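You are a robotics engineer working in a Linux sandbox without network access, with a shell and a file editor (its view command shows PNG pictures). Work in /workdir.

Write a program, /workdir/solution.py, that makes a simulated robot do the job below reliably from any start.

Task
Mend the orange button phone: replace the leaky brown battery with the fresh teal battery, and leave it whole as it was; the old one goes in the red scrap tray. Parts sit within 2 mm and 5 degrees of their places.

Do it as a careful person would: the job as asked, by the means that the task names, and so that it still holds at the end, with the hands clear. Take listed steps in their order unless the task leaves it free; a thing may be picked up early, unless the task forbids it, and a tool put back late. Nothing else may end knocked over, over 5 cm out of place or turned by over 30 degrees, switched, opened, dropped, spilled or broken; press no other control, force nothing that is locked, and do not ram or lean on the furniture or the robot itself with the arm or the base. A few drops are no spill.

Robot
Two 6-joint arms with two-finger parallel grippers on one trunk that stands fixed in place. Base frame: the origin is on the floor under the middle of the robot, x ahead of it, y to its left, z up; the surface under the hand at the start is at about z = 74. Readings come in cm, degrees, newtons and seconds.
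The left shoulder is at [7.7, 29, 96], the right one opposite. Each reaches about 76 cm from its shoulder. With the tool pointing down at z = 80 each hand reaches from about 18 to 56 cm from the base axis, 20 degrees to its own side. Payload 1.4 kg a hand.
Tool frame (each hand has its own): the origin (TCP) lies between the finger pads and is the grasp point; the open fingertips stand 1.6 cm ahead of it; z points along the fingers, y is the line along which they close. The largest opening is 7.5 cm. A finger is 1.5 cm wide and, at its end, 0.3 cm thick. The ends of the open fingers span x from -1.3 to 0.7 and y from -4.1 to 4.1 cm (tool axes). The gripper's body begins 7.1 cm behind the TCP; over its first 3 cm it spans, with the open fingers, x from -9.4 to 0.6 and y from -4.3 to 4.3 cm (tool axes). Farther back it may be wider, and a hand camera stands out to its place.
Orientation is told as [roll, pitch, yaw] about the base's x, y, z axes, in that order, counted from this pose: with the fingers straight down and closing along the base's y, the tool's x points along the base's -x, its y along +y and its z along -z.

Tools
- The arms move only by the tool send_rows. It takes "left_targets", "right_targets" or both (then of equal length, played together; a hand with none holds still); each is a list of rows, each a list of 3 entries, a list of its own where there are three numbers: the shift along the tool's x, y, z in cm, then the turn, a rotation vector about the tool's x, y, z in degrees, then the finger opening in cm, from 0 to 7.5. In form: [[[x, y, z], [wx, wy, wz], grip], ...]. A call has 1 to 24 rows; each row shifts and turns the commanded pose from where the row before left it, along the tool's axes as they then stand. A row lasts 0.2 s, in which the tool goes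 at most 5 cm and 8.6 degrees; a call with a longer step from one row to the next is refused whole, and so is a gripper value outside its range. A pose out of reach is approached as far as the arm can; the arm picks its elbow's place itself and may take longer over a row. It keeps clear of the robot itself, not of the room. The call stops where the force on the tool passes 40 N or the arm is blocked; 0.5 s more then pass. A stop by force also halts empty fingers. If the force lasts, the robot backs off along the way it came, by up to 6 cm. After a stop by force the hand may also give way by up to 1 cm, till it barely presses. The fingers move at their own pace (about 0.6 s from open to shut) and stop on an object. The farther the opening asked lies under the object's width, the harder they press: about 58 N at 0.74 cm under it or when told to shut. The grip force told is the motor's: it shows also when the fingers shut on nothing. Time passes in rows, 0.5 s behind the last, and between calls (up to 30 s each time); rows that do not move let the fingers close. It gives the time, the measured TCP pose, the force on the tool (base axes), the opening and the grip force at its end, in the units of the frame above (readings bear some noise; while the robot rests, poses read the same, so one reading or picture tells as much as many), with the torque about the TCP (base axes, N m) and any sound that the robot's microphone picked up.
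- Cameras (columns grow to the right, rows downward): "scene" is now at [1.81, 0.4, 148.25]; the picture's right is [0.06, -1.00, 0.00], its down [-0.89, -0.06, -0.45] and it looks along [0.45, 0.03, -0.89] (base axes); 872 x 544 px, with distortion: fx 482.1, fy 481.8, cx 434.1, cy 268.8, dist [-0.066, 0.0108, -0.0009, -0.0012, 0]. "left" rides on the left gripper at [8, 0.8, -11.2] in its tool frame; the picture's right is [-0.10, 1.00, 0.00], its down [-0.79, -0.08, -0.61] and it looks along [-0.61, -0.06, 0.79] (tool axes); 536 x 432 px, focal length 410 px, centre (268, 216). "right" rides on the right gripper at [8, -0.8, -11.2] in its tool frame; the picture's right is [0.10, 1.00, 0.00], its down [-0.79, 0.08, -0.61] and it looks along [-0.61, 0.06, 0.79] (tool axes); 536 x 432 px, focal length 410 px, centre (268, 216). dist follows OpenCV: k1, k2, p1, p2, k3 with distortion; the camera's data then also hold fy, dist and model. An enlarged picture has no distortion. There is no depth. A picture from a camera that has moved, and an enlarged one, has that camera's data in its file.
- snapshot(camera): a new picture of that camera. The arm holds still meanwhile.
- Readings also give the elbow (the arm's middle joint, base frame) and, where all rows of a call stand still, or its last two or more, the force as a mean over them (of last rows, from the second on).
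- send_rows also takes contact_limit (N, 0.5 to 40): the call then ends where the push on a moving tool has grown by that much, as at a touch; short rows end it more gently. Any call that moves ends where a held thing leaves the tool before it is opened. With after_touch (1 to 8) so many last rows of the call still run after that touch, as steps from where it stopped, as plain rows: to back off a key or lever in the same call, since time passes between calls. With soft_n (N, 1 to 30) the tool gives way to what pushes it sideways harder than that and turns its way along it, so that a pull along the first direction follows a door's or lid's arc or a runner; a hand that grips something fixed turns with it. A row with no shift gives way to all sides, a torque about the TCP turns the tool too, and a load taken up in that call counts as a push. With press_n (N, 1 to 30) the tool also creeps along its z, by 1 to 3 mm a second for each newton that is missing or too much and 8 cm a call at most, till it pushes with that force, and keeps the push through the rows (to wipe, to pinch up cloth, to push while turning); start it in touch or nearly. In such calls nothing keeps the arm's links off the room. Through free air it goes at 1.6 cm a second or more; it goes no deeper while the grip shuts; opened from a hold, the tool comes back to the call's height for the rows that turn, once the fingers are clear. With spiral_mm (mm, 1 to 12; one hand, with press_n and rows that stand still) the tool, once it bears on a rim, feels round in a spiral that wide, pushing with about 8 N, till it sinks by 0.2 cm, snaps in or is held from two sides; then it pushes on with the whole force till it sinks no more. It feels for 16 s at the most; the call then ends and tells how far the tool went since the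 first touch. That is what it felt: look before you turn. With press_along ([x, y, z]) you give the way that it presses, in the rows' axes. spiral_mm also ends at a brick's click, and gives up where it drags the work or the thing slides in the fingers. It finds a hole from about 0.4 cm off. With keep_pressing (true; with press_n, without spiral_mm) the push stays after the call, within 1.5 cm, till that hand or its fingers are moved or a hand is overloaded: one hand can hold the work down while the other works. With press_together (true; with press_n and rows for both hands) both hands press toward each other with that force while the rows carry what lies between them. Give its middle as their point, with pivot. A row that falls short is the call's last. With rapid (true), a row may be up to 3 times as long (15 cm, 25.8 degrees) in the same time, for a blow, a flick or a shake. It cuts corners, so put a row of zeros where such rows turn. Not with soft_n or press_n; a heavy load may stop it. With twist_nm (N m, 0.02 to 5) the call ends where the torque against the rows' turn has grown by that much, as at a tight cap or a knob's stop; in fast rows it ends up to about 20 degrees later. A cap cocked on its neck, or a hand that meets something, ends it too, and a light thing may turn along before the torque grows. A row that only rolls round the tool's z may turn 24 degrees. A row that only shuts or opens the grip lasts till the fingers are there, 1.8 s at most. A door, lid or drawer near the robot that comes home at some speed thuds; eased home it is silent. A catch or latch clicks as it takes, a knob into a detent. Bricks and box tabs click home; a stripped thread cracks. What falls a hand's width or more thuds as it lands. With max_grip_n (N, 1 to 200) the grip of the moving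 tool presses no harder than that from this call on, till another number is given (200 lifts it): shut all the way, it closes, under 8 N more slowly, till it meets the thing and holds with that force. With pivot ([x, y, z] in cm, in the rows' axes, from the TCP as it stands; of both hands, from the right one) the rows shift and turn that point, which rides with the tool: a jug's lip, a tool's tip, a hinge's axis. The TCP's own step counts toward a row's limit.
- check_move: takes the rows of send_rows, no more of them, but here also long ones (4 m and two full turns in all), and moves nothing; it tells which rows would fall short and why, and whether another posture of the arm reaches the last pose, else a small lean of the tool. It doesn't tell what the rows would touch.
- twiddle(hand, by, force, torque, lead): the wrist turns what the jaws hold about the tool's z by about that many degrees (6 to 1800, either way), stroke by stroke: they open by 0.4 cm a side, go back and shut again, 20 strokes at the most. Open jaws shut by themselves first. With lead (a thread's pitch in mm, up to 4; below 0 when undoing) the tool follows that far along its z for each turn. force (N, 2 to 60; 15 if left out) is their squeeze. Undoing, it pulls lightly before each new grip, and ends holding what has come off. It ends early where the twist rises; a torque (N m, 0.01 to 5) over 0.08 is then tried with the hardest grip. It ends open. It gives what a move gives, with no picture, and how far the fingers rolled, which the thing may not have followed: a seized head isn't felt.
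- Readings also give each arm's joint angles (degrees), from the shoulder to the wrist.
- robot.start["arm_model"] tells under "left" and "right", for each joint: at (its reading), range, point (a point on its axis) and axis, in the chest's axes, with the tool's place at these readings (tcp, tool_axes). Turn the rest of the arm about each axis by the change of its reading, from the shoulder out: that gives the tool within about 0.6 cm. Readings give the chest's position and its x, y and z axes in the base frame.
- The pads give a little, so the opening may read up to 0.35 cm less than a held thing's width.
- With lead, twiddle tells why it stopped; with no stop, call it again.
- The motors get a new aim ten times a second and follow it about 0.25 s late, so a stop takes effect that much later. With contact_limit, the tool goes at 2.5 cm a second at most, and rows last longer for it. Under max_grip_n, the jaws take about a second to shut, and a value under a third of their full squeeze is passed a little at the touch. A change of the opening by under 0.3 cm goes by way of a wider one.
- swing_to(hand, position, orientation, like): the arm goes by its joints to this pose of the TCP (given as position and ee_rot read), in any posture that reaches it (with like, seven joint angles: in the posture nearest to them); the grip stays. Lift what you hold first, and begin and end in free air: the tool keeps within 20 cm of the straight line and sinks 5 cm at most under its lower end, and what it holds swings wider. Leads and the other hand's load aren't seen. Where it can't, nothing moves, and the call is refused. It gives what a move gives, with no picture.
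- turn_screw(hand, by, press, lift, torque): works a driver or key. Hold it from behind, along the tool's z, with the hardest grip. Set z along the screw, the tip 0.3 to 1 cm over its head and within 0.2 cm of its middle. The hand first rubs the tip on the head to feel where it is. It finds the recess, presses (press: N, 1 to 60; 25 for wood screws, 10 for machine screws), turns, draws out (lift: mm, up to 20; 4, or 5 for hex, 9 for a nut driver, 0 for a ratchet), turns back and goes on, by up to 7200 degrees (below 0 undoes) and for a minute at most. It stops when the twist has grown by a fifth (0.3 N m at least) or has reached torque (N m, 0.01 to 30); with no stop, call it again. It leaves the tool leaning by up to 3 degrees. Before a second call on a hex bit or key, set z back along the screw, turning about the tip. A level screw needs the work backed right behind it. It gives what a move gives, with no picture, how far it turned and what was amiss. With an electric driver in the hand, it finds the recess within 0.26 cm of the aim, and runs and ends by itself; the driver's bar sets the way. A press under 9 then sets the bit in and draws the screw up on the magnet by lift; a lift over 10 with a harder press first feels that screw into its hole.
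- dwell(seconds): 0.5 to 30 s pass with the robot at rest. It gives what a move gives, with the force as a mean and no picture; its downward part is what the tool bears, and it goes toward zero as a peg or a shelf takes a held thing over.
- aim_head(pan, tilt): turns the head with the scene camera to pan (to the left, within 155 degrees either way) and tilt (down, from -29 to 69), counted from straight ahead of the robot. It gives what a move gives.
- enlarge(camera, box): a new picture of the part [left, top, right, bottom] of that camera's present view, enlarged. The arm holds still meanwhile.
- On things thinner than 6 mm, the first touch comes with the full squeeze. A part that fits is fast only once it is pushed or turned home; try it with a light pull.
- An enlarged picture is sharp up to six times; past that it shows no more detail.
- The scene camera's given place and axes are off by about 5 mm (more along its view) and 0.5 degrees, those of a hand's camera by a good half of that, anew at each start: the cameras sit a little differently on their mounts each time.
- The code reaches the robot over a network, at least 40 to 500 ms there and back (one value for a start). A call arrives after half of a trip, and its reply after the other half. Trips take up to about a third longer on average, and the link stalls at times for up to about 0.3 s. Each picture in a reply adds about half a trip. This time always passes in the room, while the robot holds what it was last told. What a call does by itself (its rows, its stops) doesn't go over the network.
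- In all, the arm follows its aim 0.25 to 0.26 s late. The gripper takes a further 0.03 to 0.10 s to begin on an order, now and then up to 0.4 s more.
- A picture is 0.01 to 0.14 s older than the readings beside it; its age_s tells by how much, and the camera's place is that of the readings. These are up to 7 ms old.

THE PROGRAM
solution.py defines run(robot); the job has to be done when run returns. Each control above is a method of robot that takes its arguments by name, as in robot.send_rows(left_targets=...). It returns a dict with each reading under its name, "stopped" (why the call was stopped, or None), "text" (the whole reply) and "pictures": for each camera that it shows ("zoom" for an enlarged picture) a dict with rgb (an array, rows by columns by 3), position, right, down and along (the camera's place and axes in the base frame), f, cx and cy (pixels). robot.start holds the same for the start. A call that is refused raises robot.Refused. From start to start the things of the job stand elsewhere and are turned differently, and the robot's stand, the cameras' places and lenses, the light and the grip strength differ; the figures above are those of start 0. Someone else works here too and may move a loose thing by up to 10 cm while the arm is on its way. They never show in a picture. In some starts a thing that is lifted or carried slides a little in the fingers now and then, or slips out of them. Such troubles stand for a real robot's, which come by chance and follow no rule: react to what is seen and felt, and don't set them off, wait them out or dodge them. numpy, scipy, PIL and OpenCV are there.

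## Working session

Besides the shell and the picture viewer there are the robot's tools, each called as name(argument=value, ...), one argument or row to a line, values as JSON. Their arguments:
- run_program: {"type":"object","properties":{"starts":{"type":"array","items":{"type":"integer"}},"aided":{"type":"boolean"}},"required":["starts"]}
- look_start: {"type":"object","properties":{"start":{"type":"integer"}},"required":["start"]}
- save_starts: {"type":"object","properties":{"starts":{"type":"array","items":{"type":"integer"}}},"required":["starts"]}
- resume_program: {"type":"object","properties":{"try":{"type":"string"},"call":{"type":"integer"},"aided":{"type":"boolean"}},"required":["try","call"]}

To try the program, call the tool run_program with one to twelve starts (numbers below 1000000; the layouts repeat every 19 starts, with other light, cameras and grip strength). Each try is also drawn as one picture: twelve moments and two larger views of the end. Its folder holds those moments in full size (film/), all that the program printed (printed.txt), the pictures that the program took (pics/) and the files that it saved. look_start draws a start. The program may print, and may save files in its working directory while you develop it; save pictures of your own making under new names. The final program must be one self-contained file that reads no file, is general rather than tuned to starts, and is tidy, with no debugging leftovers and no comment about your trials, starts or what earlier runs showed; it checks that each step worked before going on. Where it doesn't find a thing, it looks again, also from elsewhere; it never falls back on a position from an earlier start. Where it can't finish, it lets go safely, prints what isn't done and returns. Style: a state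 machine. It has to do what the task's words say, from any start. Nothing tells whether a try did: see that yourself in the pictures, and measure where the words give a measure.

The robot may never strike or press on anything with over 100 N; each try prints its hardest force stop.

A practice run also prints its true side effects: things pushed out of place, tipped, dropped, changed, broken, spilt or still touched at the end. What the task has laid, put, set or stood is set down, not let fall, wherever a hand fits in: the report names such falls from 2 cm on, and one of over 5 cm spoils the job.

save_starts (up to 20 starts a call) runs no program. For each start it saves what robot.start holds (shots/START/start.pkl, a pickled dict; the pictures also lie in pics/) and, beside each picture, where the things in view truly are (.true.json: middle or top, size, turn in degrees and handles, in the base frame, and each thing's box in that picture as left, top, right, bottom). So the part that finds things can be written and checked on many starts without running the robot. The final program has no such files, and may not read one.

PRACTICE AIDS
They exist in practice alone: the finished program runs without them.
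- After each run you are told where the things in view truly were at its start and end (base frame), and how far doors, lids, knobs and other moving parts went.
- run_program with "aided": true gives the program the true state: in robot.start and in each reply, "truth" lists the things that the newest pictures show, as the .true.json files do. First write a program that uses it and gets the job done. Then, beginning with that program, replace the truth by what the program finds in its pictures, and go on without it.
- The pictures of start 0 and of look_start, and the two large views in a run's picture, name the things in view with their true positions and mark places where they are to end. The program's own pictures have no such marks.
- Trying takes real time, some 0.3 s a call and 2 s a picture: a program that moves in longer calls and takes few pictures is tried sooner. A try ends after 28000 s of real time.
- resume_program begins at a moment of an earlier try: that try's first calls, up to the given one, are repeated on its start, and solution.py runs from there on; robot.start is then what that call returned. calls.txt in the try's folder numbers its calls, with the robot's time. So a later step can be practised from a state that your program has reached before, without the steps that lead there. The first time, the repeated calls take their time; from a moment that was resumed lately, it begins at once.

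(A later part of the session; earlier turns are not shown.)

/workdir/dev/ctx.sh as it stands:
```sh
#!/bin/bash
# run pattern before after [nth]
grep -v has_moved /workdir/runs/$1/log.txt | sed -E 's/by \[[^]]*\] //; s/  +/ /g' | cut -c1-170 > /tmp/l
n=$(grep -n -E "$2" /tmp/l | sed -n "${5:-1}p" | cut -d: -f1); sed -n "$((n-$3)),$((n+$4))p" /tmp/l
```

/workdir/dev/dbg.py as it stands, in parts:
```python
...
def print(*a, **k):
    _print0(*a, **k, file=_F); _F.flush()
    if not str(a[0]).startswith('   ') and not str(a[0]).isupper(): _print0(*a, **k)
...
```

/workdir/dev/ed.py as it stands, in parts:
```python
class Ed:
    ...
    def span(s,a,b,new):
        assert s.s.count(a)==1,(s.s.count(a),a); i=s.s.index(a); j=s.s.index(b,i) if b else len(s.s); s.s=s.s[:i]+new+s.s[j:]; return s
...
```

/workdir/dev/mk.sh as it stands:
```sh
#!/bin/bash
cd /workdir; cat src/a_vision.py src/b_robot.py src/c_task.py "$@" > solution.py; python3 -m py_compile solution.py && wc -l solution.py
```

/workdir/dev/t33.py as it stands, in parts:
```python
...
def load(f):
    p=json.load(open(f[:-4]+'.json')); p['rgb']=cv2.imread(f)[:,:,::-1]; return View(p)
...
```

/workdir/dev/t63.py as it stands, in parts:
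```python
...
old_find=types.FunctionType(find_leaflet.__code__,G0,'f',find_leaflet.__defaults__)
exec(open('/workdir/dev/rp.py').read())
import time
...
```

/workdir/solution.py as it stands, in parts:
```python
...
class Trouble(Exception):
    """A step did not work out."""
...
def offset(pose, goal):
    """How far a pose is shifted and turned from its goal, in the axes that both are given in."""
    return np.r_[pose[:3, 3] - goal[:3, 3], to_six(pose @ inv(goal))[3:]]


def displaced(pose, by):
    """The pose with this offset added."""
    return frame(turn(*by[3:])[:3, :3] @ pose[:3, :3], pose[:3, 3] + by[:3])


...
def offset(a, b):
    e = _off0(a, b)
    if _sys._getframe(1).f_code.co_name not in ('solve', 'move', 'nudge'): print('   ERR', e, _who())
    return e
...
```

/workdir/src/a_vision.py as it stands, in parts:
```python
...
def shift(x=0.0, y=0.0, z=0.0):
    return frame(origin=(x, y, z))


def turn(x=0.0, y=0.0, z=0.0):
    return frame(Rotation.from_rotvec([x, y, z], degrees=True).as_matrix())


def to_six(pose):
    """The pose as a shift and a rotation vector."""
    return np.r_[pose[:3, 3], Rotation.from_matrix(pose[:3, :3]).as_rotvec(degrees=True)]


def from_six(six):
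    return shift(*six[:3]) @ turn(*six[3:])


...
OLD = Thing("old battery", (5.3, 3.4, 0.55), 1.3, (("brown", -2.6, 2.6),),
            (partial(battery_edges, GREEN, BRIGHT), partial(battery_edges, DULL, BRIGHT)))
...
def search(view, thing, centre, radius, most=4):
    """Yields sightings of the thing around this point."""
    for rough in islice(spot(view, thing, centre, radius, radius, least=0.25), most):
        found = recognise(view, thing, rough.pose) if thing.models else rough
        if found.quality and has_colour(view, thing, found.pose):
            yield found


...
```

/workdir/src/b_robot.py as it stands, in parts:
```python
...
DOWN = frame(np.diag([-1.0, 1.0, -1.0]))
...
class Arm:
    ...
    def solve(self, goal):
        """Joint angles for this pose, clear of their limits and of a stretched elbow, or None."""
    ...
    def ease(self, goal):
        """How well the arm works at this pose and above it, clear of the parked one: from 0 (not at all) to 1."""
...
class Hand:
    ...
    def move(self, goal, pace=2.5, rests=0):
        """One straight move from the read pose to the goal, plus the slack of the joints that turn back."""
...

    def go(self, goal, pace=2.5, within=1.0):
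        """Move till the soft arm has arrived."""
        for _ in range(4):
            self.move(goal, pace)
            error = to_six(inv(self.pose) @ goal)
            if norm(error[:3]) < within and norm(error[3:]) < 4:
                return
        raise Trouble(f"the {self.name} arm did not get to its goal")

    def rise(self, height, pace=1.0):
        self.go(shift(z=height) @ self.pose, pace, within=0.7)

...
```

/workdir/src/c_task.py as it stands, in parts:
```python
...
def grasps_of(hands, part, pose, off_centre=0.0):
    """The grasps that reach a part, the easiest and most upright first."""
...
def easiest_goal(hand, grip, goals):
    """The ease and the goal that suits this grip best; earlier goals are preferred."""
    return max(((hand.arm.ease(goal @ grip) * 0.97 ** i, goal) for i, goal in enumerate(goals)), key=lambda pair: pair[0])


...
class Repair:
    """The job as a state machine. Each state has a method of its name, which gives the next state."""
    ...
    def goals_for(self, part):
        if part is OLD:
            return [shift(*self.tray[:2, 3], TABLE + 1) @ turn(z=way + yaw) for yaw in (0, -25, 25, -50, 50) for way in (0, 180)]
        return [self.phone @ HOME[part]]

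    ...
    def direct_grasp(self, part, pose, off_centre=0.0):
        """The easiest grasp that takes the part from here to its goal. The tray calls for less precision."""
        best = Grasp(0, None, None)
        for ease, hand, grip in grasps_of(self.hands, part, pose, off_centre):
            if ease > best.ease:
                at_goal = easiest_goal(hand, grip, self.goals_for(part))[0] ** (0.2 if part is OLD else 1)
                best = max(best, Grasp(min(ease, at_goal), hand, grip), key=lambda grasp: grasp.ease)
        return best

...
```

View /workdir/v/m.jpg

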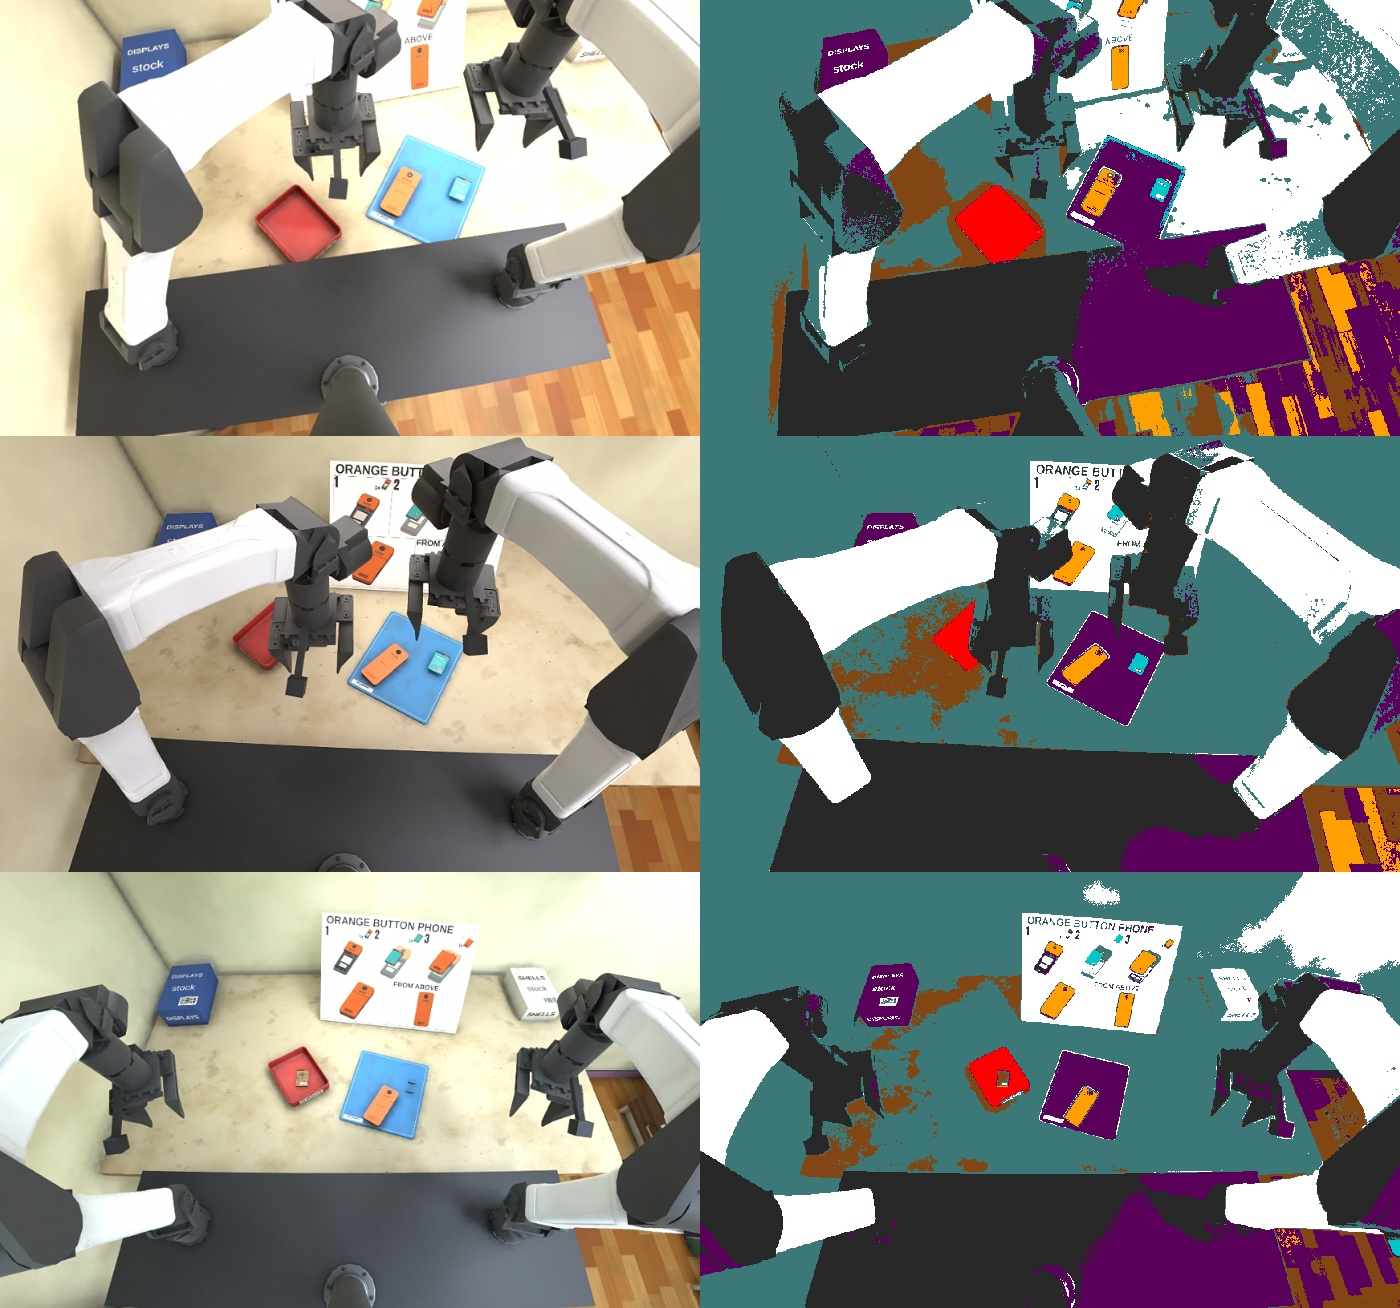

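run_program(
  starts=[2041,149,140,150,2055,2094,2071,2044],
  aided=true,
)

```text
start 2041: the program ran to its end; ended at 270 s after 192 calls; force stops 0; side effects: none; picture: runs/048_start2041/film.png
truly, at the start (base frame, cm): orange button phone middle [31.0, -16.6, 75.3], turned -128.0 degrees; fresh teal battery middle [29.8, -29.6, 75.6], turned -125.0 degrees; orange battery cover middle [29.6, -15.5, 75.7], turned -128.0 degrees; scrap top [26.4, 6.1, 74.4], turned -55.0 degrees; red scrap tray middle [26.4, 6.1, 75.5], turned -55.0 degrees; blue repair pad middle [30.8, -22.8, 74.6], turned -125.0 degrees; battery leaflet middle [65.6, -15.9, 87.3], turned -85.0 degrees
truly, at the end (base frame, cm): orange button phone middle [31.7, -16.4, 75.3], turned -131.0 degrees; orange battery cover middle [30.4, -15.2, 75.7], turned -131.0 degrees; leaky brown battery middle [27.0, 5.4, 74.7], turned -92.0 degrees; scrap top [26.4, 6.1, 74.4], turned -55.0 degrees; blue repair pad middle [30.8, -22.8, 74.6], turned -125.0 degrees; red scrap tray middle [26.4, 6.1, 75.5], turned -55.0 degrees
The phone has its fresh battery and is closed; the old battery is in the scrap tray.
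pictures 76

start 149: the program ran to its end; ended at 320 s after 240 calls; force stops 0; side effects: none; picture: runs/048_start149/film.png
truly, at the start (base frame, cm): orange button phone middle [38.1, -6.4, 75.3], turned -121.0 degrees; fresh teal battery middle [42.1, -16.7, 75.6], turned -107.0 degrees; orange battery cover middle [36.6, -5.5, 75.7], turned -121.0 degrees; scrap top [45.4, 14.2, 74.4], turned -58.0 degrees; blue repair pad middle [41.0, -9.9, 74.6], turned -107.0 degrees; red scrap tray middle [45.4, 14.2, 75.5], turned -58.0 degrees; battery leaflet middle [73.2, -12.9, 87.3], turned -97.0 degrees
truly, at the end (base frame, cm): orange button phone middle [37.9, -6.1, 75.3], turned -132.0 degrees; orange battery cover middle [36.6, -4.9, 75.7], turned -132.0 degrees; leaky brown battery middle [45.0, 13.2, 74.7], turned -91.0 degrees; scrap top [45.4, 14.2, 74.4], turned -58.0 degrees; red scrap tray middle [45.4, 14.2, 75.5], turned -58.0 degrees; blue repair pad middle [41.0, -9.9, 74.6], turned -107.0 degrees
The phone has its fresh battery and is closed; the old battery is in the scrap tray.
pictures 94

start 140: the program ran to its end; ended at 327 s after 239 calls; force stops 0; side effects: none; picture: runs/048_start140/film.png
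truly, at the start (base frame, cm): orange button phone middle [50.0, -6.2, 75.3], turned -100.0 degrees; fresh teal battery middle [45.8, -14.0, 75.6], turned -113.0 degrees; orange battery cover middle [48.2, -5.9, 75.7], turned -100.0 degrees; scrap top [58.2, 16.9, 74.4], turned -97.0 degrees; blue repair pad middle [45.5, -7.1, 74.6], turned -113.0 degrees; red scrap tray middle [58.2, 16.9, 75.5], turned -97.0 degrees
truly, at the end (base frame, cm): orange button phone middle [49.3, -6.4, 75.3], turned -99.0 degrees; orange battery cover middle [47.6, -6.2, 75.7], turned -99.0 degrees; leaky brown battery middle [60.1, 16.5, 74.7], turned -93.0 degrees; scrap top [58.2, 16.9, 74.4], turned -97.0 degrees; blue repair pad middle [45.5, -7.1, 74.6], turned -113.0 degrees; red scrap tray middle [58.2, 16.9, 75.5], turned -97.0 degrees
  trouble: the cover has moved
The phone has its fresh battery and is closed; the old battery is in the scrap tray.
pictures 99

start 150: the program ran to its end; ended at 340 s after 203 calls; force stops 0; side effects: none; picture: runs/048_start150/film.png
truly, at the start (base frame, cm): orange button phone middle [37.3, -4.2, 75.3], turned -113.0 degrees; fresh teal battery middle [39.4, -13.2, 75.6], turned -122.0 degrees; orange battery cover middle [35.6, -3.5, 75.7], turned -113.0 degrees; scrap top [35.1, 17.3, 74.4], turned -87.0 degrees; red scrap tray middle [35.1, 17.3, 75.5], turned -87.0 degrees; blue repair pad middle [40.2, -6.3, 74.6], turned -122.0 degrees; battery leaflet middle [68.5, -5.6, 87.3], turned -85.0 degrees
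truly, at the end (base frame, cm): orange button phone middle [36.9, -3.0, 75.3], turned -118.0 degrees; orange battery cover middle [35.4, -2.2, 75.7], turned -118.0 degrees; leaky brown battery middle [35.2, 17.6, 74.7], turned -90.0 degrees; scrap top [35.1, 17.3, 74.4], turned -87.0 degrees; red scrap tray middle [35.1, 17.3, 75.5], turned -87.0 degrees; blue repair pad middle [40.2, -6.3, 74.6], turned -122.0 degrees
The phone has its fresh battery and is closed; the old battery is in the scrap tray.
pictures 83

start 2055: the program ran to its end; ended at 518 s after 308 calls; force stops 0; side effects: none; picture: runs/048_start2055/film.png
truly, at the start (base frame, cm): orange button phone middle [38.1, -11.9, 75.3], turned -75.0 degrees; fresh teal battery middle [39.3, -17.6, 75.6], turned -72.0 degrees; orange battery cover middle [36.4, -12.4, 75.7], turned -75.0 degrees; scrap top [37.7, 18.1, 74.4], turned -111.0 degrees; red scrap tray middle [37.7, 18.1, 75.5], turned -111.0 degrees; blue repair pad middle [34.5, -12.6, 74.6], turned -72.0 degrees; battery leaflet middle [63.7, -12.1, 87.3], turned -87.0 degrees
truly, at the end (base frame, cm): orange button phone middle [37.4, -10.6, 75.3], turned -75.0 degrees; orange battery cover middle [35.6, -11.1, 75.7], turned -75.0 degrees; leaky brown battery middle [39.3, 17.2, 74.7], turned -39.0 degrees; scrap top [37.7, 18.1, 74.4], turned -111.0 degrees; red scrap tray middle [37.7, 18.1, 75.5], turned -111.0 degrees; blue repair pad middle [34.5, -12.6, 74.6], turned -72.0 degrees
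  trouble: the tray is no longer where the hand can get at it
  trouble: the right hand does not see the old battery
  trouble: the right arm did not get to its goal
The phone has its fresh battery and is closed; the old battery is in the scrap tray.
pictures 123

start 2094: the program ran to its end; ended at 351 s after 227 calls; force stops 0; side effects: none; picture: runs/048_start2094/film.png
truly, at the start (base frame, cm): orange button phone middle [38.1, -7.1, 75.3], turned -136.0 degrees; fresh teal battery middle [38.9, -19.4, 75.6], turned -118.0 degrees; orange battery cover middle [36.8, -5.9, 75.7], turned -136.0 degrees; blue repair pad middle [39.1, -12.5, 74.6], turned -118.0 degrees; red scrap tray middle [45.0, 19.9, 75.5], turned -127.0 degrees; battery leaflet middle [69.5, -14.0, 87.3], turned -92.0 degrees
truly, at the end (base frame, cm): orange button phone middle [37.8, -7.0, 75.3], turned -136.0 degrees; orange battery cover middle [36.6, -5.7, 75.7], turned -137.0 degrees; leaky brown battery middle [46.2, 22.1, 74.7], turned -87.0 degrees; scrap top [45.1, 20.6, 74.4], turned -127.0 degrees; red scrap tray middle [45.1, 20.6, 75.5], turned -127.0 degrees; blue repair pad middle [39.1, -12.5, 74.6], turned -118.0 degrees
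The phone has its fresh battery and is closed; the old battery is in the scrap tray.
pictures 87

start 2071: the program ran to its end; ended at 346 s after 236 calls; force stops 0; side effects: none; picture: runs/048_start2071/film.png
truly, at the start (base frame, cm): orange button phone middle [37.4, -5.7, 75.3], turned -124.0 degrees; fresh teal battery middle [38.5, -13.6, 75.6], turned -122.0 degrees; orange battery cover middle [35.9, -4.7, 75.7], turned -124.0 degrees; scrap top [33.9, 23.1, 74.4], turned -90.0 degrees; blue repair pad middle [39.2, -6.7, 74.6], turned -122.0 degrees; red scrap tray middle [33.9, 23.1, 75.5], turned -90.0 degrees
truly, at the end (base frame, cm): orange button phone middle [37.2, -5.0, 75.3], turned -126.0 degrees; orange battery cover middle [35.8, -4.0, 75.7], turned -126.0 degrees; leaky brown battery middle [34.8, 22.8, 74.7], turned -91.0 degrees; scrap top [33.9, 23.1, 74.4], turned -90.0 degrees; red scrap tray middle [33.9, 23.1, 75.5], turned -90.0 degrees; blue repair pad middle [39.1, -6.7, 74.6], turned -122.0 degrees
The phone has its fresh battery and is closed; the old battery is in the scrap tray.
pictures 98

start 2044: the program ran to its end; ended at 328 s after 191 calls; force stops 0; side effects: none; picture: runs/048_start2044/film.png
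truly, at the start (base frame, cm): orange button phone middle [42.0, -8.7, 75.3], turned -114.0 degrees; fresh teal battery middle [41.6, -16.2, 75.6], turned -105.0 degrees; orange battery cover middle [40.4, -8.0, 75.7], turned -114.0 degrees; blue repair pad middle [40.3, -9.5, 74.6], turned -105.0 degrees; red scrap tray middle [40.6, 16.3, 75.5], turned -84.0 degrees; battery leaflet middle [66.7, -10.3, 87.3], turned -92.0 degrees
truly, at the end (base frame, cm): orange button phone middle [42.2, -7.3, 75.3], turned -114.0 degrees; orange battery cover middle [40.6, -6.6, 75.7], turned -114.0 degrees; leaky brown battery middle [41.6, 16.6, 74.7], turned -87.0 degrees; scrap top [40.6, 16.3, 74.4], turned -84.0 degrees; red scrap tray middle [40.6, 16.3, 75.5], turned -84.0 degrees; blue repair pad middle [40.3, -9.4, 74.6], turned -105.0 degrees
The phone has its fresh battery and is closed; the old battery is in the scrap tray.
pictures 78
```

```bash
cd /workdir; python3 dev/sum.py 048; grep -h leaflet runs/048_start2041/log.txt | head -2; dev/ctx.sh 048_start2055 "tray is no longer" 50 75 | grep -v "TRUE leaky"
```

```text
048_start140 L7: LIFT11(pop) aside take3 SCRAP take2 FRESH4 take1[!the cover has moved] REC take2 COVER10 FAST2(snap) I | F13 ph0.7
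048_start149 L16: LIFT10(pop) aside take4 SCRAP take2 FRESH9 take3 COVER4 FAST4(snap) I | F15 ph0.4
048_start150 L17: LIFT7(pop) aside take4 SCRAP take2 FRESH4 take7 COVER4(snap) FAST I | F12 ph1.3
048_start2041 L8: LIFT5(pop) aside take3 SCRAP take2 FRESH3 take3 COVER4 FAST1(snap) I | F13 ph0.7
048_start2044 L11: LIFT5(pop) aside take4 SCRAP take2 FRESH4 take2 COVER4 FAST2(snap) I | F14 ph1.4
048_start2055 L3: LIFT5(pop) aside take3 SCRAP[!the tray is no longer where the hand can get at i] REC aside take[!the right hand does not see the old battery] REC take2 SCRAP[!the right arm did not get to its goal] REC aside take4 SCRAP take2 FRESH6 take5 COVER5 FAST3(snap) I | F13 ph1.5
048_start2071 L0: LIFT6(pop) aside take5 SCRAP take4 FRESH6 take3 COVER4 FAST4(snap) I | F12 ph0.7
048_start2094 L4: LIFT5(pop) aside take7 SCRAP take4 FRESH3 take4 COVER4 FAST4(snap) I | F14 ph0.3
    #3 leaflet [54.43  4.28 74.   -1.18 29.98  4.4 ]
    #18 leaflet [54.23  4.27 74.   -1.18 29.98  4.4 ]
 TRUE orange battery cover [34.4, 3.7, 76.1] 15.0 5 [75.5, 76.7]
 R t82 move<lower<set_down n2 -> [34.27, 5.33, 77.81] [0.5, -35.5, 14.4] F [1.0, 0.1, 0.8] w 4.71 
 TRUE orange battery cover [34.4, 3.7, 75.7] 15.0 4 [75.1, 76.3]
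 R t83 move<lower<set_down n2 -> [34.22, 5.33, 77.38] [0.5, -35.5, 14.5] F [0.3, -0.6, 1.2] w 4.71 
 TRUE orange battery cover [34.3, 3.7, 75.2] 15.0 5 [74.6, 75.9]
 R t84 move<lower<set_down n2 -> [34.19, 5.3, 76.85] [0.4, -35.4, 14.5] F [-0.1, 0.3, -0.4] w 4.71 
 TRUE orange battery cover [34.3, 3.7, 74.7] 15.0 5 [74.1, 75.3]
 R t85 move<lower<set_down n2 -> [34.21, 5.32, 76.7] [0.5, -35.7, 14.4] F [-1.0, 0.0, 2.3] w 4.71 
 TRUE orange battery cover [34.3, 3.7, 74.6] 15.0 5 [74.0, 75.2]
 R t86 move<lower<set_down n2 -> [34.27, 5.35, 76.64] [0.3, -36.0, 14.4] F [-1.9, -1.8, 4.4] w 4.71 
 TRUE orange battery cover [34.4, 3.8, 74.6] 15.0 5 [74.0, 75.1]
 R t87 move<lower<set_down n2 -> [34.37, 5.35, 76.6] [0.4, -36.1, 14.4] F [-2.4, -2.6, 7.4] w 4.71 
 R t89 move<lower<set_down n4 -> [34.38, 5.52, 76.74] [0.7, -36.2, 14.4] F [-0.8, -0.7, 1.2] w 4.71 
 TRUE orange battery cover [34.4, 4.0, 74.6] 15.0 4 [74.0, 75.2]
 R t90 jaws<release<set_down n4 -> [34.39, 5.52, 76.73] [0.8, -36.1, 14.3] F [-0.6, -0.2, 0.3] w 5.8 
 TRUE orange battery cover [34.5, 4.0, 74.4] 15.0 0 [74.0, 74.7]
 R t92 move<go<rise n5 -> [34.18, 5.33, 80.89] [0.1, -35.5, 14.8] F [1.0, 2.3, -1.2] w 5.8 
 R t93 move<go<rise n1 -> [34.53, 5.53, 81.77] [0.7, -35.9, 14.1] F [-1.4, -2.6, 0.4] w 5.8 
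SURVEY
 R t96 move<go<park n13 -> [23.78, -34.06, 96.92] [0.2, 0.2, -20.0] F [1.0, 0.7, 1.0] w 5.8 
 #18 spot scrap tray [(0.77, array([ 38.5, 18.5, -20. ]))]
 #18 leaflet [54.1 3.31 74. -0.92 29.99 3.42]
 #18 holds_old False
 #19 spot closed phone [(0.76, array([ 61. , -23.5, -10. ])), (0.61, array([ 60.75, -1.75, -20. ])), (0.61, array([32.25, 3.5 , 15. ])), (0.47, array([ 65.75, -24.25, -10
 #20 recognise closed phone q0.49 [ 32.84 3.66 74.81 5.04 2.24 -164.11] find<locate<find_phone
 #20 spot closed phone [(0.67, array([32.75, 3.75, 15. ])), (0.34, array([37.5, 5. , 15. ]))]
 #20 recognise closed phone q0.49 [ 32.85 3.66 74.81 5.06 2.23 -164.11] search<best_of<find
 #19 spot open phone [(0.8, array([ 38.25, -11.75, 15. ]))]
 #21 recognise open phone q0.98 [ 38.44 -11.68 75.85 0.63 -0.44 15.74] find<locate<find_phone
FIND_PART
 #22 spot old battery [(0.76, array([ 37., -12., 15.])), (0.66, array([29.75, 22.25, 70. ])), (0.64, array([42.5, 34.5, 25. ])), (0.56, array([31. , 25.5, 65. ]))]
 #23 recognise old battery q0.99 [ 37.06 -12.08 75.64 0.69 0.3 15.76] find<locate<find_part
TAKE_PART
 R t118 move<go<hover n12 -> [36.43, -12.25, 82.35] [0.2, -24.9, 15.7] F [-0.1, -0.1, 1.4] w 5.9 
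 #24 follow old battery q1.00 [ 36.69 -10.87 76.17 3.37 -1.96 14.83] seek<hover<take_part
 R t121 move<nudge<align n8 -> [37.02, -11.03, 78.53] [2.9, -27.6, 14.0] F [0.5, 0.8, 0.2] w 4.11 
 #25 follow old battery q0.99 [ 36.6 -11.07 76.23 3.53 -1.92 14.81] track<align<straddle
 ERR [ 0.69 0.06 -0.2 -0.66 -0.25 0.49] align<straddle<take_part
 R t122 move<nudge<align n3 -> [36.21, -11.27, 78.49] [3.6, -27.2, 12.9] F [1.4, 1.1, -0.2] w 4.11 
 #26 follow old battery q1.00 [ 36.58 -11.07 76.31 3.67 -1.86 14.84] track<align<straddle
 ERR [-0.14 0.03 -0.29 -0.2 0.05 -0.36] align<straddle<take_part
 R t124 move<nudge<align n4 -> [36.36, -11.21, 77.67] [4.0, -27.1, 13.1] F [-1.2, -0.4, 0.5] w 4.11 
 #27 follow old battery q1.00 [ 36.63 -11.27 76.23 3.76 -1.82 14.77] track<align<straddle
 ERR [-0.01 0.22 0.05 0.08 0.13 0.07] align<straddle<take_part
 R t125 relax<straddle<take_part n1 -> [36.42, -11.17, 77.73] [4.0, -27.2, 13.0] F [-0.6, -0.6, -0.5] w 4.11 
 R t127 jaws<clasp<take_part n6 -> [36.46, -11.1, 77.78] [4.0, -27.3, 13.1] F [-0.9, -0.1, -0.2] w 3.3 
 TRUE orange button phone [37.9, -11.7, 75.3] 15.0 0 [74.6, 76.1]
 #28 follow old battery q1.00 [ 36.56 -10.97 76.27 3.76 -1.92 14.43] look<clasp<take_part
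SCRAP_OLD
 trouble: the tray is no longer where the hand can get at it
RECOVER
PUT_ASIDE
 R t159 move<go<carry n4 -> [36.37, -11.17, 79.34] [3.8, -26.9, 13.1] F [-1.0, 0.2, -0.8] w 3.3 
 TRUE orange button phone [37.8, -11.7, 75.3] 15.0 0 [74.6, 76.1]
 #29 follow old battery q0.95 [ 36.45 -11.05 77.84 3.51 -1.5 14.29] look<carry<carry
 R t162 move<go<carry n13 -> [42.96, -27.98, 79.67] [0.1, -25.5, 16.3] F [-2.0, 0.7, 0.6] w 3.3 
 #30 follow old battery q0.99 [ 43.06 -27.95 78.14 0.02 -0.51 15.92] look<carry<carry
 #31 follow old battery q0.99 [ 43.06 -27.94 78.14 0.02 -0.53 15.94] look<put_aside<step
 #31 share table 1.00
 R t164 move<lower<set_down n3 -> [42.79, -27.97, 78.93] [0.5, -25.0, 16.3] F [0.0, -0.5, -0.6] w 3.3 
 R t165 move<lower<set_down n2 -> [42.82, -27.96, 78.46] [0.6, -24.9, 16.2] F [-0.1, -0.3, -0.2] w 3.3 
 R t166 move<lower<set_down n2 -> [42.94, -27.95, 78.05] [0.5, -25.0, 16.3] F [-0.4, 0.7, 2.2] w 3.3 
 R t167 move<lower<set_down n2 -> [43.02, -28.03, 77.46] [0.5, -25.1, 16.1] F [0.2, 0.4, -0.2] w 3.3 
 R t168 move<lower<set_down n2 -> [43.07, -28.01, 76.94] [0.5, -25.1, 16.2] F [0.0, 0.4, 1.1] w 3.3 
 R t169 move<lower<set_down n2 -> [43.08, -27.99, 76.54] [0.5, -25.2, 16.2] F [0.5, 1.1, 0.6] w 3.3 
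 R t170 move<lower<set_down n2 -> [43.26, -28.02, 76.36] [0.4, -25.6, 16.2] F [-0.8, 0.3, 3.7] w 3.3 
 R t172 move<lower<set_down n2 -> [43.32, -27.9, 76.27] [0.4, -25.7, 16.3] F [-1.3, -0.3, 6.8] w 3.3 
 R t172 move<lower<set_down n2 -> [43.38, -27.85, 76.37] [0.3, -25.9, 16.4] F [1.1, -1.7, 4.2] w 3.3 
 R t174 jaws<release<set_down n4 -> [43.34, -28.0, 76.21] [0.1, -25.6, 16.3] F [-1.3, 0.1, 1.3] w 5.8 
 R t176 move<go<rise n5 -> [42.97, -28.01, 80.57] [0.3, -25.0, 16.2] F [-0.3, 0.0, -1.0] w 5.8 
 R t177 move<go<rise n1 -> [43.41, -27.95, 81.3] [0.1, -25.7, 16.3] F [2.2, 0.5, -0.8] w 5.8 
SURVEY
 R t179 move<go<park n8 -> [23.76, -33.81, 96.71] [0.2, 0.3, -19.7] F [0.0, 0.8, -0.1] w 5.8 
 #32 spot scrap tray [(0.77, array([ 38.5, 18.5, -20. ]))]
 #32 leaflet [54.1 3.31 74. -0.92 29.99 3.42]
 #32 holds_old False
 #33 spot closed phone [(0.76, array([ 61. , -23.5, -10. ])), (0.61, array([ 60.75, -1.75, -20. ])), (0.61, array([32.25, 3.5 , 15. ])), (0.47, array([ 65.75, -24.25, -10
 #34 recognise closed phone q0.49 [ 32.85 3.66 74.8 5.07 2.17 -164.11] find<locate<find_phone
 #34 spot closed phone [(0.67, array([32.75, 3.75, 15. ])), (0.34, array([37.5, 5. , 15. ]))]
 #34 recognise closed phone q0.49 [ 32.85 3.66 74.8 5.09 2.17 -164.11] search<best_of<find
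 #33 spot open phone [(0.79, array([ 38. , -11.5, 15. ]))]
 #35 recognise open phone q0.98 [ 38.3 -11.52 75.86 0.62 -0.38 15.16] find<locate<find_phone
FIND_PART
 #36 spot old battery [(0.74, array([ 42.75, -27.25, 10. ])), (0.66, array([29.75, 22.25, 75. ])), (0.59, array([42.75, 34.5 , 0. ])), (0.56, array([31. , 25.5, 65. ]))]
 #37 recognise old battery q0.59 [ 38.52 -11.98 75.35 -2.12 4.14 13.93] find<locate<find_part
 #37 spot old battery []
 #38 recognise old battery q1.00 [ 43.29 -27.83 74.88 0.47 0.64 17.03] find<locate<find_part
TAKE_PART
 R t207 move<go<hover n11 -> [43.05, -28.36, 81.71] [0.2, -24.6, 16.7] F [-2.9, -0.9, 0.8] w 5.88 
 #39 follow old battery q0.05 [ 43.29 -28.44 75.26 0.03 0.01 17.73] seek<hover<take_part
 #39 spot old battery [(0.29, array([ 52.06, -18.42, 45. ])), (0.29, array([ 40.81, -32.67, 20. ]))]
 #39 recognise old battery q0.75 [ 54.33 -17.85 76.05 16.56 26.23 51.26] search<best_of<seek
 #39 no colour old battery
 #39 recognise old battery q0.83 [ 41.23 -32.48 74.87 0.37 -0.97 16.28] search<best_of<seek
 #39 no colour old battery
 trouble: the right hand does not see the old battery
RECOVER
SURVEY
 R t219 move<go<park n8 -> [24.4, -33.88, 97.03] [0.4, -0.5, -19.9] F [-0.1, 0.9, -0.7] w 5.88 
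 #40 spot scrap tray [(0.77, array([ 38.5, 18.5, -20. ]))]
 #40 leaflet [54.1 3.31 74. -0.92 29.99 3.42]
 #40 holds_old False
 #41 spot closed phone [(0.76, array([ 61. , -23.5, -10. ])), (0.61, array([32.25, 3.5 , 15. ])), (0.61, array([ 60.75, -1.75, -20. ])), (0.47, array([ 65.75, -24.25, -10
 #42 recognise closed phone q0.49 [ 32.85 3.66 74.8 5.08 2.15 -164.11] find<locate<find_phone
 #42 spot closed phone [(0.67, array([32.75, 3.75, 15. ])), (0.34, array([37.5, 5. , 15. ]))]
 #42 recognise closed phone q0.49 [ 32.85 3.66 74.8 5.1 2.15 -164.11] search<best_of<find
 #41 spot open phone [(0.79, array([ 38. , -11.5, 15. ]))]
 #43 recognise open phone q0.98 [ 38.29 -11.52 75.86 0.6 -0.37 15.16] find<locate<find_phone
FIND_PART
 #44 spot old battery [(0.69, array([ 39. , -35.75, 20. ])), (0.66, array([29.75, 22.5 , 70. ])), (0.65, array([42.75, 34.5 , 0. ])), (0.57, array([61.25, 37.75, 0. ]))]
```

```bash
cd /workdir; dev/ctx.sh 048_start2055 "did not get to its goal" 14 12 | grep -v "TRUE leaky"; grep -n "^SCRAP" -A12 runs/048_start2055/log.txt | tail -14 | cut -c1-200; grep -B3 "did not get to its goal" runs/048_start2055/log.txt | cut -c1-400
```

```text
 R t257 move<go<carry n7 -> [39.46, -36.81, 80.01] [1.2, -28.8, 15.7] F [2.1, 0.1, -1.3] w 3.3 
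 #51 follow old battery q0.99 [ 39.6 -36.75 78.7 1.09 -3.54 16.65] look<carry<carry
 R t263 move<go<carry n24 -> [38.85, -1.01, 80.06] [-0.3, -26.9, 38.1] F [-1.6, -2.8, 0.7] w 3.28 
 R t266 move<go<carry n13 -> [38.48, 18.21, 79.44] [-0.2, -24.5, 49.4] F [-3.8, -6.4, -0.6] w 3.28 
 R t267 move<go<carry n1 -> [38.74, 18.77, 80.52] [0.4, -25.8, 49.5] F [1.6, 1.7, 0.2] w 3.28 
 R t268 move<go<carry n1 -> [38.22, 18.08, 79.33] [0.5, -24.5, 49.4] F [2.3, 4.5, -0.7] w 3.28 
 R t268 move<go<carry n1 -> [38.57, 18.71, 80.46] [0.6, -26.0, 49.4] F [-4.0, -7.4, 0.4] w 3.28 
 trouble: the right arm did not get to its goal
RECOVER
PUT_ASIDE
 R t299 move<go<carry n1 -> [38.38, 18.38, 79.36] [0.5, -25.1, 49.4] F [2.0, 1.4, -0.2] w 3.28 
 R t301 move<go<carry n3 -> [38.71, 18.93, 80.65] [0.7, -26.5, 49.3] F [-3.3, -4.6, -0.1] w 3.28 
 R t302 move<go<carry n2 -> [38.63, 18.71, 79.98] [0.6, -26.1, 49.3] F [-2.5, -4.3, -0.9] w 3.28 
 #52 follow old battery q0.86 [38.64 18.75 78.6 1.64 -3.23 49.79] look<carry<carry
 R t308 move<go<carry n24 -> [42.11, -16.38, 79.88] [0.4, -23.2, 23.6] F [-0.4, 0.1, 0.0] w 3.28 
 R t310 move<go<carry n8 -> [43.02, -27.91, 79.81] [0.4, -22.1, 15.0] F [-1.1, 0.1, -0.2] w 3.28 
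--
341:SCRAP_OLD
342-      R t368 move<go<carry n7 by [-2.11  0.08 -3.53  0.07 -0.3  -0.05] -> [43.14, -28.2, 80.05] [2.1, -28.3, 14.5] F [-0.1, 0.5, -0.7] w 3.38  
343-        TRUE leaky brown battery [43.0, -28.3, 78.0] 16.0 0 [77.7, 78.3]
344-    #68 follow old battery q0.99 [ 43.43 -28.07  78.73   2.18  -3.    15.43] look<carry<carry
345-      R t374 move<go<carry n24 by [-11.23  32.3    6.52 -10.45   2.87 -23.66] -> [39.8, 6.62, 80.26] [0.0, -26.8, 41.5] F [-2.8, -2.7, 0.3] w 3.3  
346-        TRUE leaky brown battery [40.3, 5.4, 78.1] 42.0 4 [77.6, 78.5]
347-      R t376 move<go<carry n8 by [-6.62  9.07  3.24 -3.48  0.96 -7.89] -> [38.61, 18.11, 79.84] [-0.4, -25.2, 50.3] F [-3.3, -5.6, -0.7] w 3.3  
348-        TRUE leaky brown battery [39.2, 16.7, 77.5] 51.0 5 [76.9, 78.0]
349-        TRUE leaky brown battery [39.2, 16.7, 77.5] 51.0 5 [77.0, 78.1]
350-    #69 follow old battery q0.84 [38.77 18.3  78.51 -0.25 -0.49 50.07] look<carry<carry
351-    #70 follow old battery q0.85 [38.78 18.3  78.51 -0.19 -0.51 50.03] look<scrap_old<step
352-    #70 share red 1.00
353-      R t378 move<lower<set_down n3 by [ 0.6  -0.01  0.9   0.05  0.58 -0.03] -> [38.4, 18.09, 79.32] [-0.6, -24.9, 50.4] F [-1.4, -1.3, -0.2] w 3.3  
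        TRUE leaky brown battery [38.6, 16.4, 76.8] 51.0 4 [76.3, 77.2]
      R t268 move<go<carry n1 by [-0.35 -0.04 -0.04  0.34 -0.15  0.02] -> [38.57, 18.71, 80.46] [0.6, -26.0, 49.4] F [-4.0, -7.4, 0.4] w 3.28  
        TRUE leaky brown battery [39.1, 17.1, 78.0] 51.0 3 [77.6, 78.4]
  trouble: the right arm did not get to its goal
```

```bash
cd /workdir; cat > dev/mkrep.py <<'E'
exec(open('/workdir/dev/rp.py').read())
class FakeRobot:
    def __init__(s,start): s.start=start
def repair_for(start=2000):
    return Repair(FakeRobot(pickle.load(open('/workdir/shots/%d/start.pkl'%start,'rb'))))
E
python3 - <<'E'
exec(open('/workdir/dev/mkrep.py').read())
R=repair_for(2055); R.tray=shift(38.5,18.5,75.5)@turn(z=-20); R.phone=shift(38.44,-11.68,76.1)@turn(z=15.7)
for h in R.hands: h.arm.leaflet=from_six([54.1,3.31,74.,-0.92,29.99,3.42])
pose=shift(37.06,-12.08,75.3)@turn(z=15.76)
for g in grasps_of(R.hands,OLD,pose):
    print(g.hand.name,'%.2f'%g.ease,to_six(g.grip@DOWN)[3:],[round(g.hand.arm.ease(x@g.grip),2) for x in R.goals_for(OLD)])
    e,goal=easiest_goal(g.hand,g.grip,R.goals_for(OLD)); print('   ',g.hand.arm.solve(goal@g.grip),g.hand.arm.solve(shift(z=5)@goal@g.grip))
print(R.hands[0].arm.limits.T)
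E
```

```text
right 1.00 [0. 0. 0.] [0, 0, 0, 0, 0, 0, 0, 0, 0, 0]
    None None
right 0.95 [  0. -12.   0.] [0, 0, 0, 0, 0, 0, 0, 0, 0, 0]
    None None
right 0.90 [  0. -25.   0.] [0, 0, 0, 0, 0, 0, 0, 0, np.float64(0.09), 0]
    [56.55 72.43 40.33 42.39 92.75  5.91] [56.55 70.32 33.13 51.69 92.75  5.91]
left 0.48 [  0. -25.   0.] [np.float64(0.98), 0, np.float64(0.96), 0, 1, 0, 1, 0, 1, 0]
    [ 21.43  24.58 131.24   0.71  98.89  19.61] [ 21.43  15.88 128.08  12.57  98.9   19.61]
[[-148.  -88.    2.  -88.    2. -118.]
 [ 173.  118.  175.   88.  178.  118.]]
```

```bash
cd /workdir; cat dev/sum.py; cat > dev/yaw.py <<'E'
import glob,re,sys
for run in sorted(sum((glob.glob('/workdir/runs/%s*'%a) for a in sys.argv[1:]),[])):
    st='';y0=None;out={};last=None
    try: L=open(run+'/log.txt').read().split('\n')
    except: continue
    for l in L:
        if l.isupper() and not l.startswith(' '): st=l
        m=re.search(r'TRUE orange button phone \[(.*?)\] (\S+)',l)
        if m:
            y=float(m[2]); y0=y if y0 is None else y0
            if last is not None: out[st]=out.get(st,0)+y-last
            last=y
    if last is not None and abs(last-y0)>=5: print(run.split('/')[-1],last-y0,{k:v for k,v in out.items() if v})
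E
python3 dev/yaw.py 033 034 035 036 037 038 039 04
```

```text
import sys,re,glob,numpy as np
runs=sorted(sum((glob.glob('/workdir/runs/%s*'%a) for a in sys.argv[1:]),[]),key=lambda r:(r.split('/')[-1][:3],int(r.split('start')[1])))
AB=dict(PREPARE='P',SURVEY='s',LIFT_COVER='LIFT',FIND_PART='s',DRAW_CLEAR='DRAW',TAKE_PART='take',PUT_ASIDE='aside',SCRAP_OLD='SCRAP',SEAT_FRESH='FRESH',SEAT_COVER='COVER',FASTEN_COVER='FAST',INSPECT='I',RECOVER='REC',GIVE_UP='GIVEUP')
for r in runs:
    out=[];cur=None;T={};chk=[];fm=0;ph=[]
    for l in open(r+'/log.txt'):
        l=l.rstrip()
        if l in AB: cur=[AB[l],0,'']; out.append(cur)
        elif ' nudge<' in l or '<nudge<' in l: cur[1]+=1
        if 'heard' in l: cur[2]+='('+','.join(re.findall(r"heard: ([^']*)",l))+')'
        if 'leant' in l: cur[2]+='{LEANT}'
        if 'out of reach' in l and 'trouble' not in l: cur[2]+='{REACH}'
        if 'lift_off<seat' in l and not cur[2].endswith('^'): cur[2]+='^'
        if l.startswith('  trouble'): cur[2]+='[!'+l[11:60]+']'
        m=re.match(r'\s+TRUE (.*?) \[(.*?)\] (\S+) (\S+)',l)
        if m:
            T[m[1]]=(np.array(eval(m[2])),float(m[3]),float(m[4]))
            if m[1]=='orange button phone': ph.append(T[m[1]][0])
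        m=re.search(r' F \[(.*?)\]',l)
        if m: fm=max(fm,np.linalg.norm(eval(m[1])))
        if 'ERR' in l and 'check_battery' in l: chk.append(np.array(l.split('[')[1].split(']')[0].split(),float))
    s=int(r.split('start')[1])
    print('%s L%d:'%(r.split('/')[-1],s%19),' '.join(a+(str(n) if n else '')+x for a,n,x in out if a not in 'Ps' or x),'| F%.0f'%fm,'ph%.1f'%np.linalg.norm(ph[-1]-ph[0]) if ph else '')
033_start53 -6.0 {'LIFT_COVER': -2.0, 'SEAT_FRESH': -4.0}
033_start54 -13.0 {'LIFT_COVER': -8.0, 'SEAT_FRESH': -5.0}
038_start119 6.0 {'LIFT_COVER': 5.0, 'TAKE_PART': 1.0}
039_start111 -8.0 {'LIFT_COVER': -2.0, 'TAKE_PART': -2.0, 'SEAT_FRESH': -3.0, 'SEAT_COVER': -1.0}
040_start113 8.0 {'LIFT_COVER': 8.0}
041_start130 -7.0 {'LIFT_COVER': -5.0, 'TAKE_PART': -1.0, 'SEAT_FRESH': -1.0}
041_start137 -5.0 {'LIFT_COVER': -1.0, 'SEAT_FRESH': -4.0}
041_start138 10.0 {'LIFT_COVER': 9.0, 'SEAT_FRESH': 1.0}
042_start145 5.0 {'LIFT_COVER': 1.0, 'SEAT_FRESH': 4.0}
048_start149 -11.0 {'LIFT_COVER': -5.0, 'TAKE_PART': -1.0, 'SCRAP_OLD': 1.0, 'SEAT_FRESH': -5.0, 'FASTEN_COVER': -1.0}
048_start150 -5.0 {'LIFT_COVER': -1.0, 'SEAT_FRESH': -3.0, 'SEAT_COVER': -1.0}
```

```bash
cd /workdir; python3 - <<'E'
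import sys; sys.path.insert(0,'dev'); from ed import Ed
with Ed('src/b_robot.py') as e:
    e.span('    def go(self, goal','    def rise(self','''    def go(self, goal, pace=2.5, within=1.0):
        """Move till the soft arm has arrived. Where it hunts, correct less and ask for less."""
        for share, allowed in ((1, within), (1, within), (0.6, within), (0.6, 2 * within), (1, 2 * within)):
            self.move(displaced(self.pose, share * offset(goal, self.pose)), pace)
            error = offset(self.pose, goal)
            if norm(error[:3]) < allowed and norm(error[3:]) < 4:
                return
        raise Trouble(f"the {self.name} arm did not get to its goal")

''')
with Ed('src/c_task.py') as e:
    e.rep('''self.goals_for(part))[0] ** (0.2 if part is OLD else 1)''','''self.goals_for(part))[0] * (2 if part is OLD else 1)''')
E
cat dev/mk.sh; dev/mk.sh; awk 'length>120{print FILENAME":"FNR": "length}' src/*.py; python3 -m pyflakes solution.py 2>&1 | head; python3 -m pycodestyle --version; python3 - <<'E'
import ast,re,collections
s=open('/workdir/solution.py').read(); t=ast.parse(s)
names=set()
for n in ast.walk(t):
    if isinstance(n,(ast.FunctionDef,ast.ClassDef)): names.add(n.name)
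    if isinstance(n,ast.Name) and isinstance(n.ctx,ast.Store): names.add(n.id)
    if isinstance(n,ast.alias): names.add(n.asname or n.name)
    if isinstance(n,ast.Attribute) and isinstance(n.ctx,ast.Store): names.add(n.attr)
print([n for n in names if len(re.findall(r'\b'+n+r'\b',s))<2])
E
```

```text
#!/bin/bash
cd /workdir; cat src/a_vision.py src/b_robot.py src/c_task.py "$@" > solution.py; python3 -m py_compile solution.py && wc -l solution.py
1368 solution.py
src/a_vision.py:251: 121
src/a_vision.py:473: 128
src/b_robot.py:17: 135
src/b_robot.py:18: 130
src/b_robot.py:56: 127
src/b_robot.py:271: 121
src/b_robot.py:449: 125
src/c_task.py:76: 122
src/c_task.py:155: 129
src/c_task.py:163: 129
src/c_task.py:366: 121
src/c_task.py:416: 124
python3.13: No module named pyflakes
['put_aside', 'prepare', 'seat_fresh', 'fasten_cover', 'find_part', 'inspect', 'run', 'scrap_old', 'take_part', 'seat_cover', 'draw_clear', 'lift_cover', 'survey', 'give_up', 'recover']
python3.13: No module named pycodestyle
```

```bash
cd /workdir; awk 'length>120{print FILENAME":"FNR": "$0}' src/*.py
```

```text
src/a_vision.py:251:     return np.vstack([silhouette(head, eye, 0.77), LENS, label(1.4, 1.8, -1.5, -0.3, -0.17, WARM), body[body[:, 0] < 1]])
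src/a_vision.py:473:     outlines, _ = cv2.findContours(cv2.medianBlur(np.uint8(masks["red"] & seen), 3), cv2.RETR_EXTERNAL, cv2.CHAIN_APPROX_SIMPLE)
src/b_robot.py:17: FINGER_HULLS = np.array([[[0.55, 0, 1.7], [0.55, 0.35, 1.7], [-0.6, -0.05, 1.7], [0.55, 0.85, -1.1], [0.55, 0, -1.1], [-3.1, 0, -1.1]],
src/b_robot.py:18:                          [[0.55, 0.85, -1.1], [0.55, 0, -1.1], [-3.1, 0, -1.1], [0.6, 2.5, -5.2], [0.6, 2.5, -7], [-8, 0, -6.5]]])
src/b_robot.py:56:         self.start, self.limits, axes, points = (np.array(model[key])[self.moving] for key in ("at", "range", "axis", "point"))
src/b_robot.py:271:             fingers = fit(view, lambda eye: finger_edges(self.opening), np.eye(4), (50, *WIDE), (1, 1, 1, 0.3, 0.3, 0.3))
src/b_robot.py:449:             if quality > FAIR and lean(pose) < 45 and abs(pose[2, 3] - rough[2, 3]) < 3.5 and has_colour(close, thing, pose):
src/c_task.py:76:     return max(((hand.arm.ease(goal @ grip) * 0.97 ** i, goal) for i, goal in enumerate(goals)), key=lambda pair: pair[0])
src/c_task.py:155:             return [shift(*self.tray[:2, 3], TABLE + 1) @ turn(z=way + yaw) for yaw in (0, -25, 25, -50, 50) for way in (0, 180)]
src/c_task.py:163:         for least, some, yaws in ((0.7, points[:100], aligned), (0.3, points, aligned), (0, points[::5], (0, 45, -45, 90, -90))):
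src/c_task.py:366:         self.phone = self.hand.seat(self.phone, BAY, 0.6, (0.14, 0.12), np.clip(self.hand.grip_depth - 0.17, 0.15, 0.33))
src/c_task.py:416:         if hand.part and self.failed in (State.SCRAP_OLD, State.SEAT_FRESH, State.SEAT_COVER) and self.link.catch != "snap":
```

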